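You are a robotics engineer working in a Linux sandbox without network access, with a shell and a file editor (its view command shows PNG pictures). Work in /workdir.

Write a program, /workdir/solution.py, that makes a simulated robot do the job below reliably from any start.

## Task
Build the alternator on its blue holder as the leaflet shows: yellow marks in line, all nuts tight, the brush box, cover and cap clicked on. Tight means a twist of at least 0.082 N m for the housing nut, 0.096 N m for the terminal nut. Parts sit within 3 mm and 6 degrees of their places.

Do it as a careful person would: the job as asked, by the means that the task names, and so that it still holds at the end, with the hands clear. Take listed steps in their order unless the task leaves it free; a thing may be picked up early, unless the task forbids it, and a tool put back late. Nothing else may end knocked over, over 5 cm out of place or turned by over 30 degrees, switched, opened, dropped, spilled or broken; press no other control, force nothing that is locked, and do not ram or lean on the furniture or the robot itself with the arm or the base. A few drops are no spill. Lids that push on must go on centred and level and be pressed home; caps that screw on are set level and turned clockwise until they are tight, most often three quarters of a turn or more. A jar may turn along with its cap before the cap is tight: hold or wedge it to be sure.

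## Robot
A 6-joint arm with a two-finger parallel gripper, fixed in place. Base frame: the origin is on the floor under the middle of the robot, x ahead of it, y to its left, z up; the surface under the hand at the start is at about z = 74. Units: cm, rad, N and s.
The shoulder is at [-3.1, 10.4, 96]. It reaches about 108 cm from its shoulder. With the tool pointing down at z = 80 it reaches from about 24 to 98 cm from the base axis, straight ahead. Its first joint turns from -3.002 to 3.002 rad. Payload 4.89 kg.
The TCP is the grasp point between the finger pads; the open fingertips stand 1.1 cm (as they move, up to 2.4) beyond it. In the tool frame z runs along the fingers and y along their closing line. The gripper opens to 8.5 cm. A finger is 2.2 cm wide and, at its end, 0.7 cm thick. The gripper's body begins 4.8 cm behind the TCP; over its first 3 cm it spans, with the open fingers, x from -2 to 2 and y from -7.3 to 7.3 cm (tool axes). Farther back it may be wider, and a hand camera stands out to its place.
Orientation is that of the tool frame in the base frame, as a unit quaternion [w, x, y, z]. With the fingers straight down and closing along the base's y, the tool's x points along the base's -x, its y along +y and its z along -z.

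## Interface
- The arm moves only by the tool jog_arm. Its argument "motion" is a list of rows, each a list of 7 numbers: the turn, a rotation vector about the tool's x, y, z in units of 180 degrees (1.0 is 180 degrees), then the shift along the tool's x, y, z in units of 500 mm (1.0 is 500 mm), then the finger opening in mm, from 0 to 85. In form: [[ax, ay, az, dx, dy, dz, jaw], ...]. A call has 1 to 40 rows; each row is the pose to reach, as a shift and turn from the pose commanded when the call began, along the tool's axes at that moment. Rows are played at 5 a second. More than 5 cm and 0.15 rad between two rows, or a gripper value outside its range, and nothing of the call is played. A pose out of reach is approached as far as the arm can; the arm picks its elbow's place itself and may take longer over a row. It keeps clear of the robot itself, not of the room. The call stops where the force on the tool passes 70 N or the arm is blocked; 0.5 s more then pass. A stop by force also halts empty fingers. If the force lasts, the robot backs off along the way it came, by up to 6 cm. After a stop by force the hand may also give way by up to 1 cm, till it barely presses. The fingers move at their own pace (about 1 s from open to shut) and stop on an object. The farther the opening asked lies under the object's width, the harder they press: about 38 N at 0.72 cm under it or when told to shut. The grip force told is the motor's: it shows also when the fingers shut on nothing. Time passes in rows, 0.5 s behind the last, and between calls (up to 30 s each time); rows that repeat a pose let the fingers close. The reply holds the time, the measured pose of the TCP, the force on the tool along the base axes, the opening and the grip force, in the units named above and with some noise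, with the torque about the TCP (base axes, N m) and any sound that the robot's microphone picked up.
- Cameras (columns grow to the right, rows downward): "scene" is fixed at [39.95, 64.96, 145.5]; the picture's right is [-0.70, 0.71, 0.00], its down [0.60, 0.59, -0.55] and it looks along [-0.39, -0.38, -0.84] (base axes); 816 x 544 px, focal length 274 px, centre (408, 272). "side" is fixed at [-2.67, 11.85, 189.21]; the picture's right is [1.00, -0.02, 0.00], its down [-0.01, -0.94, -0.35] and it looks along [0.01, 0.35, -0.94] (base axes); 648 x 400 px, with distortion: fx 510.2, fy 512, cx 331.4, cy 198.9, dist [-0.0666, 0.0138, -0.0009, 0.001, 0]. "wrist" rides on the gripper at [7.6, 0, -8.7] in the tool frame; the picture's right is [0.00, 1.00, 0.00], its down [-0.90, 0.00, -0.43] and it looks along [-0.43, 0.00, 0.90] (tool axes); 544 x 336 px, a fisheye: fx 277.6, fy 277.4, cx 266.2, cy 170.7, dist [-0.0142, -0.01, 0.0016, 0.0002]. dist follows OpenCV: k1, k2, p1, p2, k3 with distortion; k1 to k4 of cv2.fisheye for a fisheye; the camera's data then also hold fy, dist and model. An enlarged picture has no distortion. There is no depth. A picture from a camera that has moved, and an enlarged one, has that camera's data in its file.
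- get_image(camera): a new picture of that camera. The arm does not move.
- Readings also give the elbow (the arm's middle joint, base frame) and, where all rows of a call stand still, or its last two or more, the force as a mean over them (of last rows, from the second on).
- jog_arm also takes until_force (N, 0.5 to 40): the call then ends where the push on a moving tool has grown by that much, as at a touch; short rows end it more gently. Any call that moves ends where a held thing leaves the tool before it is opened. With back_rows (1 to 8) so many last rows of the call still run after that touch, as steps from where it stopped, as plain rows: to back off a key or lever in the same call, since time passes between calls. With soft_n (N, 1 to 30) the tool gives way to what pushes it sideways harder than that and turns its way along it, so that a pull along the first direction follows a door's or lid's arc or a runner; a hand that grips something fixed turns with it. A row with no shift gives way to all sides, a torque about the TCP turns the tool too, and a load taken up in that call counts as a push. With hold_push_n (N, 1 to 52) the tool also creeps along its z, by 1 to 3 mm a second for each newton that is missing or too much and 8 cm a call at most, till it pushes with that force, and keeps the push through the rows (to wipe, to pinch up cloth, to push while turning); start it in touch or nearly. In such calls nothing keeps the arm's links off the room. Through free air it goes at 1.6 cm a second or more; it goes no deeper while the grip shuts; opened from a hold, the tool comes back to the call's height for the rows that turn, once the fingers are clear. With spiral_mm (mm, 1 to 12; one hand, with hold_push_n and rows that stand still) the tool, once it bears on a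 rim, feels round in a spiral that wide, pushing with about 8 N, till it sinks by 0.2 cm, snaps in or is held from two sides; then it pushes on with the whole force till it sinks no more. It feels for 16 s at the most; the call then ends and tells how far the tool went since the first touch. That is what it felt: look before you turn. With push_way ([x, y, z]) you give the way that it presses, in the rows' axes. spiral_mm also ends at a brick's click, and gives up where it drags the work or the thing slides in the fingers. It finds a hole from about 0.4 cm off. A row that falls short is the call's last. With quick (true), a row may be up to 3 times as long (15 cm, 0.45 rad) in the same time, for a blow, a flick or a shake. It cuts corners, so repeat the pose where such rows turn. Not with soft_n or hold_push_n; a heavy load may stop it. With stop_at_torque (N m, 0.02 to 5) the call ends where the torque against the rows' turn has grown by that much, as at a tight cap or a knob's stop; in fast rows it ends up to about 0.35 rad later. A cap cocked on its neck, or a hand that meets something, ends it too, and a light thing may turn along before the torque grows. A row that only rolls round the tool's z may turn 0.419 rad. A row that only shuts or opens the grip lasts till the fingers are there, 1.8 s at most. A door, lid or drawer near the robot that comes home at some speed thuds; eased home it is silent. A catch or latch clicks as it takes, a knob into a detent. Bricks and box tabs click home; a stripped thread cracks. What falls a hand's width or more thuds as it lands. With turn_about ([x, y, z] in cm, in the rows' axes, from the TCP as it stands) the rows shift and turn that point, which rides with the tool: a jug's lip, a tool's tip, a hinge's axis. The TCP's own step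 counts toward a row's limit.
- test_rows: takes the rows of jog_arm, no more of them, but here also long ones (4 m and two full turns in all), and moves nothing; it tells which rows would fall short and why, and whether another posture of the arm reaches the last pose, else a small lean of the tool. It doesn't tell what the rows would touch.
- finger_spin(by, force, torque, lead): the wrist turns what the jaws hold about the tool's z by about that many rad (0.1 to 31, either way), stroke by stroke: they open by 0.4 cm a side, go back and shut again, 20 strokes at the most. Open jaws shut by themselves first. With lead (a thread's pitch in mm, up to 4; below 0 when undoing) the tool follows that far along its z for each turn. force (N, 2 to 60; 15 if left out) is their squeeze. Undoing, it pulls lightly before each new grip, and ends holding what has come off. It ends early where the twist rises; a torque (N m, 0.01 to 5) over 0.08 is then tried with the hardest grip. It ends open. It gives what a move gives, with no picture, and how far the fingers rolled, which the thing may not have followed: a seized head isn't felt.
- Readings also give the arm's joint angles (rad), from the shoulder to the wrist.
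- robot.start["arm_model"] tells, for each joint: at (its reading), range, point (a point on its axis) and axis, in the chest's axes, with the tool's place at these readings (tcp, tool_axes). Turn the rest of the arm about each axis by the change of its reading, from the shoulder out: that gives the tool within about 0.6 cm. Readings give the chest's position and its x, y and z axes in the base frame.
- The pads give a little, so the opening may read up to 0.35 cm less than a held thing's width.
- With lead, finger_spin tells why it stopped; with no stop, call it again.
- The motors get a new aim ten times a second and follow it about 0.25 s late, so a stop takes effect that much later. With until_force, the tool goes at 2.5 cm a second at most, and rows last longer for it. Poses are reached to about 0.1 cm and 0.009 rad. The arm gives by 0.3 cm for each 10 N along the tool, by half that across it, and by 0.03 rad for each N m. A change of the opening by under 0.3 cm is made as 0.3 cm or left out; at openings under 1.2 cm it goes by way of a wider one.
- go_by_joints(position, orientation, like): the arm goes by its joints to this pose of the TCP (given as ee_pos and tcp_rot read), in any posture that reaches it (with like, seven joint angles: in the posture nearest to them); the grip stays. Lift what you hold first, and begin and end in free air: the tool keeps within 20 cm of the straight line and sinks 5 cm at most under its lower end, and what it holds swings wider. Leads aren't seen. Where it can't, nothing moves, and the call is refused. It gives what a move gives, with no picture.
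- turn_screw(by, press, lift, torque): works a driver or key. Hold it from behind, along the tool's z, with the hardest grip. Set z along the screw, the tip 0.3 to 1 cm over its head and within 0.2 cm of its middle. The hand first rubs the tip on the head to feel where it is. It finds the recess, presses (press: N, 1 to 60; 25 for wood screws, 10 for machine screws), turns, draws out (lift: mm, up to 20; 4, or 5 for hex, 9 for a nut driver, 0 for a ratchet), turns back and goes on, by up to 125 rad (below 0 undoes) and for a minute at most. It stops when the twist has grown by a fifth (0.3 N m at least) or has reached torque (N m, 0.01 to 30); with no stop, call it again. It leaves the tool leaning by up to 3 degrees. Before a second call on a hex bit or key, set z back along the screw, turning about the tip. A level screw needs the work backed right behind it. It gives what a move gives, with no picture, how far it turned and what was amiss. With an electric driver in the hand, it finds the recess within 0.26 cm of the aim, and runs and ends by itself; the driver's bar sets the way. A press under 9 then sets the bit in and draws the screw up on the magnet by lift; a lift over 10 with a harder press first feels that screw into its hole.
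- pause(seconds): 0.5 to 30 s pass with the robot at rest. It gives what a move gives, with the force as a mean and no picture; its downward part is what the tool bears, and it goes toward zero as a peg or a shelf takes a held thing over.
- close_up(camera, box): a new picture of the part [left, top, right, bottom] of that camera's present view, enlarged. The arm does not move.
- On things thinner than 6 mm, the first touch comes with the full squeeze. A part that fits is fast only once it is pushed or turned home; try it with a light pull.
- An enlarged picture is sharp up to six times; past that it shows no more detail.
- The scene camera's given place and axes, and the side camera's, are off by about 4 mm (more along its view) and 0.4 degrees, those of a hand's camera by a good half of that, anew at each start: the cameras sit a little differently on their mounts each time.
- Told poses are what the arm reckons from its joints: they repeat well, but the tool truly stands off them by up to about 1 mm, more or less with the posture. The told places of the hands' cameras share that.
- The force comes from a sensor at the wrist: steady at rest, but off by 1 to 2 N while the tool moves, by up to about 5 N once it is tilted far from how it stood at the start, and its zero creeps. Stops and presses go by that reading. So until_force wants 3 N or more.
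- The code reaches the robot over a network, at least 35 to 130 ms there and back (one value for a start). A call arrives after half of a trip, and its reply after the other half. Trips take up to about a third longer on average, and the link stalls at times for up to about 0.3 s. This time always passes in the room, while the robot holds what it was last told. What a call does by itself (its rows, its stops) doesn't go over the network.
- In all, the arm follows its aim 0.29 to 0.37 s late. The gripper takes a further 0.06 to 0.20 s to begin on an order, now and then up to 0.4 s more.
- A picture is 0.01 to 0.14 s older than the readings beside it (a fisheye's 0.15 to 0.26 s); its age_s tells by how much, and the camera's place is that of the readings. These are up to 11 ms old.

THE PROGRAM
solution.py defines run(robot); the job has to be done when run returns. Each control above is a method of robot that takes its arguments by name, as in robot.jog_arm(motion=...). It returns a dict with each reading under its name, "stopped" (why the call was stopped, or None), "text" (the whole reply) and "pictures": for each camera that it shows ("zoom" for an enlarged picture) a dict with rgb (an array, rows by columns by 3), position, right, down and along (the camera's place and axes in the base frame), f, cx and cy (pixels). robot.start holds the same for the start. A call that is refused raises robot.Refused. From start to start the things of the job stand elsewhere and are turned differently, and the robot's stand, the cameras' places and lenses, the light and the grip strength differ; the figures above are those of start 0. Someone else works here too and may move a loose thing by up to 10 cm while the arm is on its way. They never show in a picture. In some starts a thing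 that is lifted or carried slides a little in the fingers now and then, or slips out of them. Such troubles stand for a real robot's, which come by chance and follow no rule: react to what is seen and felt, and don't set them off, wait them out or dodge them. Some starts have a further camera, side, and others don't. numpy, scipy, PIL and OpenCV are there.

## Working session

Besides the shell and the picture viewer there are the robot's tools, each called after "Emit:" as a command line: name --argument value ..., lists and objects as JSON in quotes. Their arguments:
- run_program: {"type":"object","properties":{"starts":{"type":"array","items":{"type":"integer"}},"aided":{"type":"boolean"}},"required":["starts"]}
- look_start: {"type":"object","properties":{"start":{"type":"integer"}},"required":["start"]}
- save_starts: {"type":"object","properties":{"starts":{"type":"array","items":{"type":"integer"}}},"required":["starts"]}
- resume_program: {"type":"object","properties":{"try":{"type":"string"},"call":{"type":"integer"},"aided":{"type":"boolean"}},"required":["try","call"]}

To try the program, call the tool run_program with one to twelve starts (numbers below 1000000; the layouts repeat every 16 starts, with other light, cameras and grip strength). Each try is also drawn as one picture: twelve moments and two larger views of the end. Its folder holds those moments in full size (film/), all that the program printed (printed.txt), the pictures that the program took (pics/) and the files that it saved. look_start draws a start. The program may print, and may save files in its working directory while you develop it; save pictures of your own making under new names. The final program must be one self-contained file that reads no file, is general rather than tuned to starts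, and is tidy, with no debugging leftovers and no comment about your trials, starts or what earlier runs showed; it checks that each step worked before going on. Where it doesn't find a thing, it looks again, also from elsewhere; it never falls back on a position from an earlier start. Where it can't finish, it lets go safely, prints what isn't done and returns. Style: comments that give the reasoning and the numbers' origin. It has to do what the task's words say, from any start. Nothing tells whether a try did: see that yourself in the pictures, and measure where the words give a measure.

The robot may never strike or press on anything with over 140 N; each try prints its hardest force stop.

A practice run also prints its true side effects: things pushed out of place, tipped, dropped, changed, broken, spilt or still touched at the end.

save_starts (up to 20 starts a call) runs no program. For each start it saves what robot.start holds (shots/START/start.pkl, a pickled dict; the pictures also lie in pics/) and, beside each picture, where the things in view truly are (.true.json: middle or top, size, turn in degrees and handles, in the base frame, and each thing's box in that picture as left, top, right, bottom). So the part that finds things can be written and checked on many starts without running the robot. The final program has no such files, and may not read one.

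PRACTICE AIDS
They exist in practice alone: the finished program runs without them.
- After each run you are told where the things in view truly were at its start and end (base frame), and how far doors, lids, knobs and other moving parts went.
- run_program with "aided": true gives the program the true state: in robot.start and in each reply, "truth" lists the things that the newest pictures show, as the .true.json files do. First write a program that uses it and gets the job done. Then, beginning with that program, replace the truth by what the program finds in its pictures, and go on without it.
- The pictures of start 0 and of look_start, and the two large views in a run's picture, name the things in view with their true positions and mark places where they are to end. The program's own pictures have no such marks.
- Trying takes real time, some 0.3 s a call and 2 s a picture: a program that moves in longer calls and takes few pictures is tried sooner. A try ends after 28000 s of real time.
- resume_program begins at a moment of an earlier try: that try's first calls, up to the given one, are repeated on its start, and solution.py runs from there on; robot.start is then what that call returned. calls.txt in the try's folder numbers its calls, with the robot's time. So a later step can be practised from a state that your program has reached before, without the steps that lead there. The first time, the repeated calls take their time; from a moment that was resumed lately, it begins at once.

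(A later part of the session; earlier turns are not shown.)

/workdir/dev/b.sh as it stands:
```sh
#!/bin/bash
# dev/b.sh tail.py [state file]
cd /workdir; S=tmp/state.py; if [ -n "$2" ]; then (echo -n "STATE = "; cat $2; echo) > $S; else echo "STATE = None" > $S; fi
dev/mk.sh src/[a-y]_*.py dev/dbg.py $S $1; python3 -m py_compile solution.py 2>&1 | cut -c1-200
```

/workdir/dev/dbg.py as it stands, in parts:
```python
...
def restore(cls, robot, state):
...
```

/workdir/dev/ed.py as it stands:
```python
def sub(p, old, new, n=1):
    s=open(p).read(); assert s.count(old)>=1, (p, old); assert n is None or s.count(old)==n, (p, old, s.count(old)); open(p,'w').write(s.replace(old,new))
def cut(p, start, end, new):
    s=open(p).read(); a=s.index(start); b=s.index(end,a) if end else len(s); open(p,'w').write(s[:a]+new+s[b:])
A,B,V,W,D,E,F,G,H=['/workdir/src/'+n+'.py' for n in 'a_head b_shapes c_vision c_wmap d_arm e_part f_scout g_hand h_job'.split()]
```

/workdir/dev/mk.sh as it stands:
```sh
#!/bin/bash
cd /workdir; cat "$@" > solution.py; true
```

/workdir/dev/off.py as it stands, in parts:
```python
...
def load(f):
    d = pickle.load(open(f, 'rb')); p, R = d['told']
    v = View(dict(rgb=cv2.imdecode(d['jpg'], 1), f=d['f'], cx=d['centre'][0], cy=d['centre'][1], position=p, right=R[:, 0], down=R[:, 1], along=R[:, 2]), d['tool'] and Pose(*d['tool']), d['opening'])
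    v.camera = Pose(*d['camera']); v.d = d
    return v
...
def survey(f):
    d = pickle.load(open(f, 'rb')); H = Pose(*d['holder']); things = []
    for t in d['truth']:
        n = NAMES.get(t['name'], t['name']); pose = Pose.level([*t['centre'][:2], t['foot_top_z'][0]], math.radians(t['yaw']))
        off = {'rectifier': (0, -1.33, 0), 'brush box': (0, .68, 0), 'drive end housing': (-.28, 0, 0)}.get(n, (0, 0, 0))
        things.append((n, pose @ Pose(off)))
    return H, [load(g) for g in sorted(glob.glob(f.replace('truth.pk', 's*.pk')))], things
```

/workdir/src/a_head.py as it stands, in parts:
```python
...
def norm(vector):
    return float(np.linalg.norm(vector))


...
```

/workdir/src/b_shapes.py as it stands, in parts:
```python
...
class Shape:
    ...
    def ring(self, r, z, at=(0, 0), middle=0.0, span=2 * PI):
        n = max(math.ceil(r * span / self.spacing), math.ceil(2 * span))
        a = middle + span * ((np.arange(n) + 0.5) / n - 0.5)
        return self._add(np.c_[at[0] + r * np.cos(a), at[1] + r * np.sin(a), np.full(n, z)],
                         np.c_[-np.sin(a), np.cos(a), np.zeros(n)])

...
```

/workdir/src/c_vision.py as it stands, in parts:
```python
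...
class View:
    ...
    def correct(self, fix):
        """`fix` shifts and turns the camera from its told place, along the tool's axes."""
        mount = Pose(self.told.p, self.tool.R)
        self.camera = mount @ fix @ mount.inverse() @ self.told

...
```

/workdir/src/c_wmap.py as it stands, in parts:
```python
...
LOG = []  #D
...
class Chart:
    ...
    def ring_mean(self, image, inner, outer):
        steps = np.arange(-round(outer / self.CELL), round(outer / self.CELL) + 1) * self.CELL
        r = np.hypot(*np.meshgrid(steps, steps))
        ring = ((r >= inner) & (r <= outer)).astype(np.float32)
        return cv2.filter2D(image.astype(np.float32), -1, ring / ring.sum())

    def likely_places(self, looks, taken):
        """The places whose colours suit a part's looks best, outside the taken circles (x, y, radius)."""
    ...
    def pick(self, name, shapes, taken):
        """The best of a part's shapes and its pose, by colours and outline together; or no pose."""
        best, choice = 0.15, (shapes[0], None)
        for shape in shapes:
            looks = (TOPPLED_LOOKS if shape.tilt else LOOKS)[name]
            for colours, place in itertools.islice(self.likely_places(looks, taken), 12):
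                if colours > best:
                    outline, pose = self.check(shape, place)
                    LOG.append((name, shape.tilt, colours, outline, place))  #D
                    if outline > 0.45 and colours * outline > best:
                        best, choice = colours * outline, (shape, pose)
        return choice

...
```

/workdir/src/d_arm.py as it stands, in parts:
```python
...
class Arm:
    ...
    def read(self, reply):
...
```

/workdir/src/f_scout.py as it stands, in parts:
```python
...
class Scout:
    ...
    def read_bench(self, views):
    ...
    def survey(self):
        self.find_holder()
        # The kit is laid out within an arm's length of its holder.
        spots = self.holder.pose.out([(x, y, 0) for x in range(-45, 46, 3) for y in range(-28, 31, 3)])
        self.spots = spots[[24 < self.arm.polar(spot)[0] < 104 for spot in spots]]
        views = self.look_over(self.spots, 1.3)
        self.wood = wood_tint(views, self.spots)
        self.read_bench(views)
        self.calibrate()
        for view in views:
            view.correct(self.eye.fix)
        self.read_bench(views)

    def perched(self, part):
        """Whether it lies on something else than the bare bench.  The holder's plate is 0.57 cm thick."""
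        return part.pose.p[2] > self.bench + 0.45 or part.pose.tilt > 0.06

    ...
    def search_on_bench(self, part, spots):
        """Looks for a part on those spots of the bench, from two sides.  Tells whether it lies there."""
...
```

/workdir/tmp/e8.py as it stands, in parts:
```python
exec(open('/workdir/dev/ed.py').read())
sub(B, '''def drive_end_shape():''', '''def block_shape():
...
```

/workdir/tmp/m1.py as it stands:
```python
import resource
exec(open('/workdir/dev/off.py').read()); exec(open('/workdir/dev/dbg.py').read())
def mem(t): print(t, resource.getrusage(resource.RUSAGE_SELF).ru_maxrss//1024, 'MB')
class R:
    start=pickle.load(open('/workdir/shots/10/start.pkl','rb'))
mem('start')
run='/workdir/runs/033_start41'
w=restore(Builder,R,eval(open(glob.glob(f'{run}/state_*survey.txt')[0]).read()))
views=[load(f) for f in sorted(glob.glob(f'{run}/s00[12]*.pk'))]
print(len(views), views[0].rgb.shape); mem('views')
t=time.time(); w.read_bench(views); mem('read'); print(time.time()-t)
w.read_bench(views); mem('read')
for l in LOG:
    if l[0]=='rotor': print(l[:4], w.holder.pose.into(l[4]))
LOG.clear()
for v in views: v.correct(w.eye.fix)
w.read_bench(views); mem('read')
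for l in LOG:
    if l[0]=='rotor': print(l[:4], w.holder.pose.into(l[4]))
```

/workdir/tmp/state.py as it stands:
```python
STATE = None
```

```bash
cd /workdir; cat > tmp/e1.py <<'E'
exec(open('/workdir/dev/ed.py').read())
sub(W,"LOG.append((name, shape.tilt, colours, outline, place))","LOG.append((name, shape.tilt, colours, outline, place.copy()))")
sub(W,"-1, ring / ring.sum())","-1, ring / ring.sum(), borderType=cv2.BORDER_CONSTANT)")
sub(W,"            for colours, place in itertools.islice(self.likely_places(looks, taken), 12):","            # The grey floor along the bench's edge yields many false places for the grey parts.\n            for colours, place in itertools.islice(self.likely_places(looks, taken), 40):")
sub(F,'''            view.correct(self.eye.fix)
        self.read_bench(views)
''','''            view.correct(self.eye.fix)
        self.read_bench(views)
        for part in self.parts:
            if not part.pose:       # if it stays hidden, it is looked for again when its turn comes
                self.search_on_bench(part, self.spots)
''')
E
python3 tmp/e1.py; python3 tmp/m1.py | cut -c1-150 | tail -22; ls tmp/*.py | tr '\n' ' '
```

```text
start 83 MB
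14 (544, 544, 3)
views 161 MB
[42 0s] block [-17.684   9.7     0.013] 0.848
[42 0s] missing []
read 268 MB
10.522112369537354
[42 0s] block [-17.684   9.7     0.013] 0.848
[42 0s] missing []
read 268 MB
('rotor', 0.0, 0.6033861041069031, np.float64(0.7709618806838989)) [ 2.5  7.5 -0. ]
('rotor', 0.0, 0.5795751810073853, np.float64(0.17221316695213318)) [ 29.7 -36.3  -0. ]
('rotor', 0.0, 0.6033861041069031, np.float64(0.7709618806838989)) [ 2.5  7.5 -0. ]
('rotor', 0.0, 0.5795751810073853, np.float64(0.17221316695213318)) [ 29.7 -36.3  -0. ]
[42 0s] block [-17.511   9.703   0.006] 1.0
[42 0s] missing []
read 268 MB
('rotor', 0.0, 0.6349396109580994, np.float64(0.7804929316043854)) [ 2.5  7.1 -0. ]
('rotor', 0.0, 0.5488457679748535, np.float64(0.15857400993506113)) [ 30.7 -36.3   0. ]
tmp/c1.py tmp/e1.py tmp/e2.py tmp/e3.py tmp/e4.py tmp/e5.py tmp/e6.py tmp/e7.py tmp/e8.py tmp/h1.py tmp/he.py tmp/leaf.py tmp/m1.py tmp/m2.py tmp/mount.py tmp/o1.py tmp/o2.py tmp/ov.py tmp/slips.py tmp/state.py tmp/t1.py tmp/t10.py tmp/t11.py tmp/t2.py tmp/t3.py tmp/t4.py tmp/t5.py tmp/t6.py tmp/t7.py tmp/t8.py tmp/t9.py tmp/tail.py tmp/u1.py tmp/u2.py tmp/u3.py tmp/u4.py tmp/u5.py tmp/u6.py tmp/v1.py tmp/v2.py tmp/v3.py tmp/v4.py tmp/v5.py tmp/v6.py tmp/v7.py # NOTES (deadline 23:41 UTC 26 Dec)
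```

```bash
cd /workdir; cat > dev/reg.py <<'E'
exec(open('/workdir/dev/off.py').read()); exec(open('/workdir/dev/dbg.py').read())
import os
class R:
    start=pickle.load(open('/workdir/shots/10/start.pkl','rb'))
say=lambda *a:None
for run in sorted(sum([glob.glob(f'/workdir/runs/{p}*') for p in sys.argv[1:]],[])):
    try: w=restore(Builder,R,eval(open(glob.glob(f'{run}/state_*survey.txt')[0]).read()))
    except IndexError: continue
    fs=sorted(glob.glob(f'{run}/s0*.pk')); first=os.path.basename(fs[0])[:5]
    views=[load(f) for f in fs if os.path.basename(f).startswith(first)]
    for v in views: v.correct(w.eye.fix)
    old=[(p.name,p.pose) for p in w.parts]; LOG.clear()
    t=time.time(); w.read_bench(views)
    bad=[p.name for p in w.parts if not p.pose or not any(n==p.name and q and norm(q.p-p.pose.p)<0.5 for n,q in old)]
    sc={}
    for l in LOG: sc.setdefault(l[0],[]).append((l[2]*l[3]*(l[3]>0.45),l[2],l[3]))
    weak=[(n,np.round(max(v)[1:],2).tolist()) for n,v in sc.items() if max(v)[0]<0.4]
    print(run[14:],len(views),round(time.time()-t,1),'bad',bad,'weak',weak,flush=True)
E
python3 dev/reg.py 025 030 031 033
```

```text
025_start0 12 9.3 bad [] weak []
025_start1 12 9.1 bad [] weak []
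025_start2 16 10.7 bad [] weak []
025_start3 14 10.5 bad [] weak []
030_start4 12 9.6 bad [] weak []
030_start5 12 9.5 bad [] weak []
030_start6 12 9.9 bad [] weak []
030_start7 12 9.6 bad [] weak []
031_start10 14 10.9 bad [] weak []
031_start11 14 10.6 bad [] weak []
031_start8 16 11.1 bad [] weak []
031_start9 14 10.7 bad [] weak []
033_start41 14 10.7 bad [] weak []
033_start43 14 10.3 bad [] weak []
033_start45 12 9.9 bad [] weak []
033_start46 12 10.3 bad [] weak []
```

```bash
cd /workdir; dev/b.sh dev/r0.py
grep -n "Trying again: the fingers did not get the slip" -B6 -A12 runs/033_start43/printed.txt | cut -c1-170; grep -n "held thing left" -B5 -A16 runs/033_start45/printed.txt | cut -c1-170
```

```text
53-[203 371s] hand sleeve [61.667 -7.489 90.557] -1.564 tilt 0.005 sup 0.98 d=[0. 0. 0.] r=[0. 0. 0.]
54-[205 378s] lowered depth -0.020 tips 10.779 F [0.3 0.7 0.9] T [-0.1   0.01  0.01] w 3.28 stopped in row 19: the force o 
55-[213 389s] CONFIRM sleeve [ 0.021 -0.058 10.505] off [-0.058 -0.021 -0.046] tilt 0.005 yaw -0.000 sup [0.642 0.644 0.431 0.429]
56-Done: sleeve.
57-[217 397s] look slip ring housing [70.233 29.385 73.91 ] 2.793 tilt 0.000 sup 0.98 
58-[220 405s] gripped slip ring housing 2.12 [-0.02  0.1   0.03] [ 0.037 -0.045  0.002] lean 0.0
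59:Trying again: the fingers did not get the slip ring housing.
60-[228 417s] look slip ring housing [70.942 27.631 74.003] 0.536 tilt 0.000 sup 0.21 
61-Trying again: the slip ring housing is not where it was.
62-[234 428s] search slip ring housing 0.0 (array([77.242, 25.691, 74.031]), 2.7881379489685836)
63-[237 436s] look slip ring housing [77.296 25.621 73.912] 2.79 tilt 0.000 sup 0.98 
64-[240 444s] gripped slip ring housing 2.96 [-0.01 -0.53  0.53] [-0.026 -0.001  0.04 ] lean 0.0
65-[241 444s] grip slip ring housing [77.251 25.56  73.924] 2.791 tilt 0.001 sup 0.92 d=[-0.008 -0.076 -0.012] r=[-0.001  0.    -0.001]
66-[245 453s] hand slip ring housing [61.669 -7.535 90.441] -1.565 tilt 0.008 sup 0.90 d=[0. 0. 0.] r=[0. 0. 0.]
67-[247 461s] lowered depth -0.056 tips 12.170 F [ 0.8  0.  -1.6] T [ 0.    0.09 -0.02] w 2.96 stopped in row 25: the force o 
68-[255 472s] CONFIRM slip ring housing [-0.035  0.001  8.353] off [ 0.001  0.035 -0.117] tilt 0.003 yaw -0.001 sup [0.9   0.901 0.9   0.9  ]
69-Done: slip ring housing.
70-[261 479s] look housing nut [ 49.865 -12.476  74.037] 0.169 tilt 0.000 sup 0.88 
71-[265 487s] gripped housing nut 1.19 [-0.31  0.34 -0.15] [-0.015  0.026  0.013] lean 0.0
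66-[241 437s] CONFIRM sleeve [-0.012  0.048 10.581] off [0.025 0.043 0.031] tilt 0.015 yaw -0.000 sup [0.851 0.854 0.526 0.401]
67-Done: sleeve.
68-[247 444s] look slip ring housing [37.394 86.534 73.933] 2.023 tilt 0.000 sup 0.97 
69-[252 453s] gripped slip ring housing 2.95 [-0.01  0.61  0.44] [0.01  0.033 0.067] lean -0.2
70-[253 453s] grip slip ring housing [37.456 86.538 73.954] 2.022 tilt 0.001 sup 0.88 d=[-0.005 -0.062 -0.02 ] r=[ 0.    -0.001  0.002]
71:Trying again: the arm did not get through: stopped in row 5: the held thing left the tool; the commanded pose is now the measured one.
72-[264 468s] search slip ring housing 0.0 (array([37.204, 86.304, 73.99 ]), 2.032981495845254)
73-[269 474s] look slip ring housing [37.208 86.386 73.93 ] 2.035 tilt 0.000 sup 0.95 
74-[274 483s] gripped slip ring housing 2.95 [0.18 0.8  0.59] [0.049 0.002 0.011] lean -0.2
75-[275 483s] grip slip ring housing [37.295 86.371 73.951] 2.034 tilt 0.001 sup 0.88 d=[ 0.017 -0.086 -0.025] r=[ 0.    -0.001  0.001]
76-[280 489s] hand slip ring housing [25.004 75.204 76.961] 2.137 tilt 0.003 sup 0.81 d=[0. 0. 0.] r=[0. 0. 0.]
77-[282 494s] set down slip ring housing [25.014 75.184 73.987] -0.005
78-[289 500s] look slip ring housing [24.976 75.311 73.957] 2.138 tilt 0.000 sup 0.91 
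79-[292 508s] gripped slip ring housing 2.95 [-0.22 -0.25  0.84] [-0.006  0.019  0.005] lean 0.0
80-[293 508s] grip slip ring housing [25.011 75.29  73.958] 2.136 tilt 0.001 sup 0.87 d=[ 0.027 -0.031 -0.001] r=[-0.     0.001  0.002]
81-[297 518s] hand slip ring housing [48.975 52.579 90.406] -0.776 tilt 0.007 sup 0.81 d=[0. 0. 0.] r=[0. 0. 0.]
82-[299 526s] lowered depth -0.001 tips 12.179 F [-0.1  0.1 -1.5] T [ 0.   -0.02  0.01] w 2.95 stopped in row 25: the force o 
83-[307 536s] CONFIRM slip ring housing [-0.013  0.074  8.42 ] off [ 0.043  0.062 -0.05 ] tilt 0.006 yaw -0.001 sup [0.842 0.84  0.843 0.823]
84-Done: slip ring housing.
85-[311 542s] look housing nut [56.463 62.355 74.001] 0.63 tilt 0.000 sup 0.85 
86-[316 546s] look housing nut [56.466 62.376 74.015] 0.652 tilt 0.000 sup 0.85 
87-[321 556s] gripped housing nut 1.2 [-0.5  -0.74  0.95] [ 0.023 -0.007  0.025] lean -0.2
```

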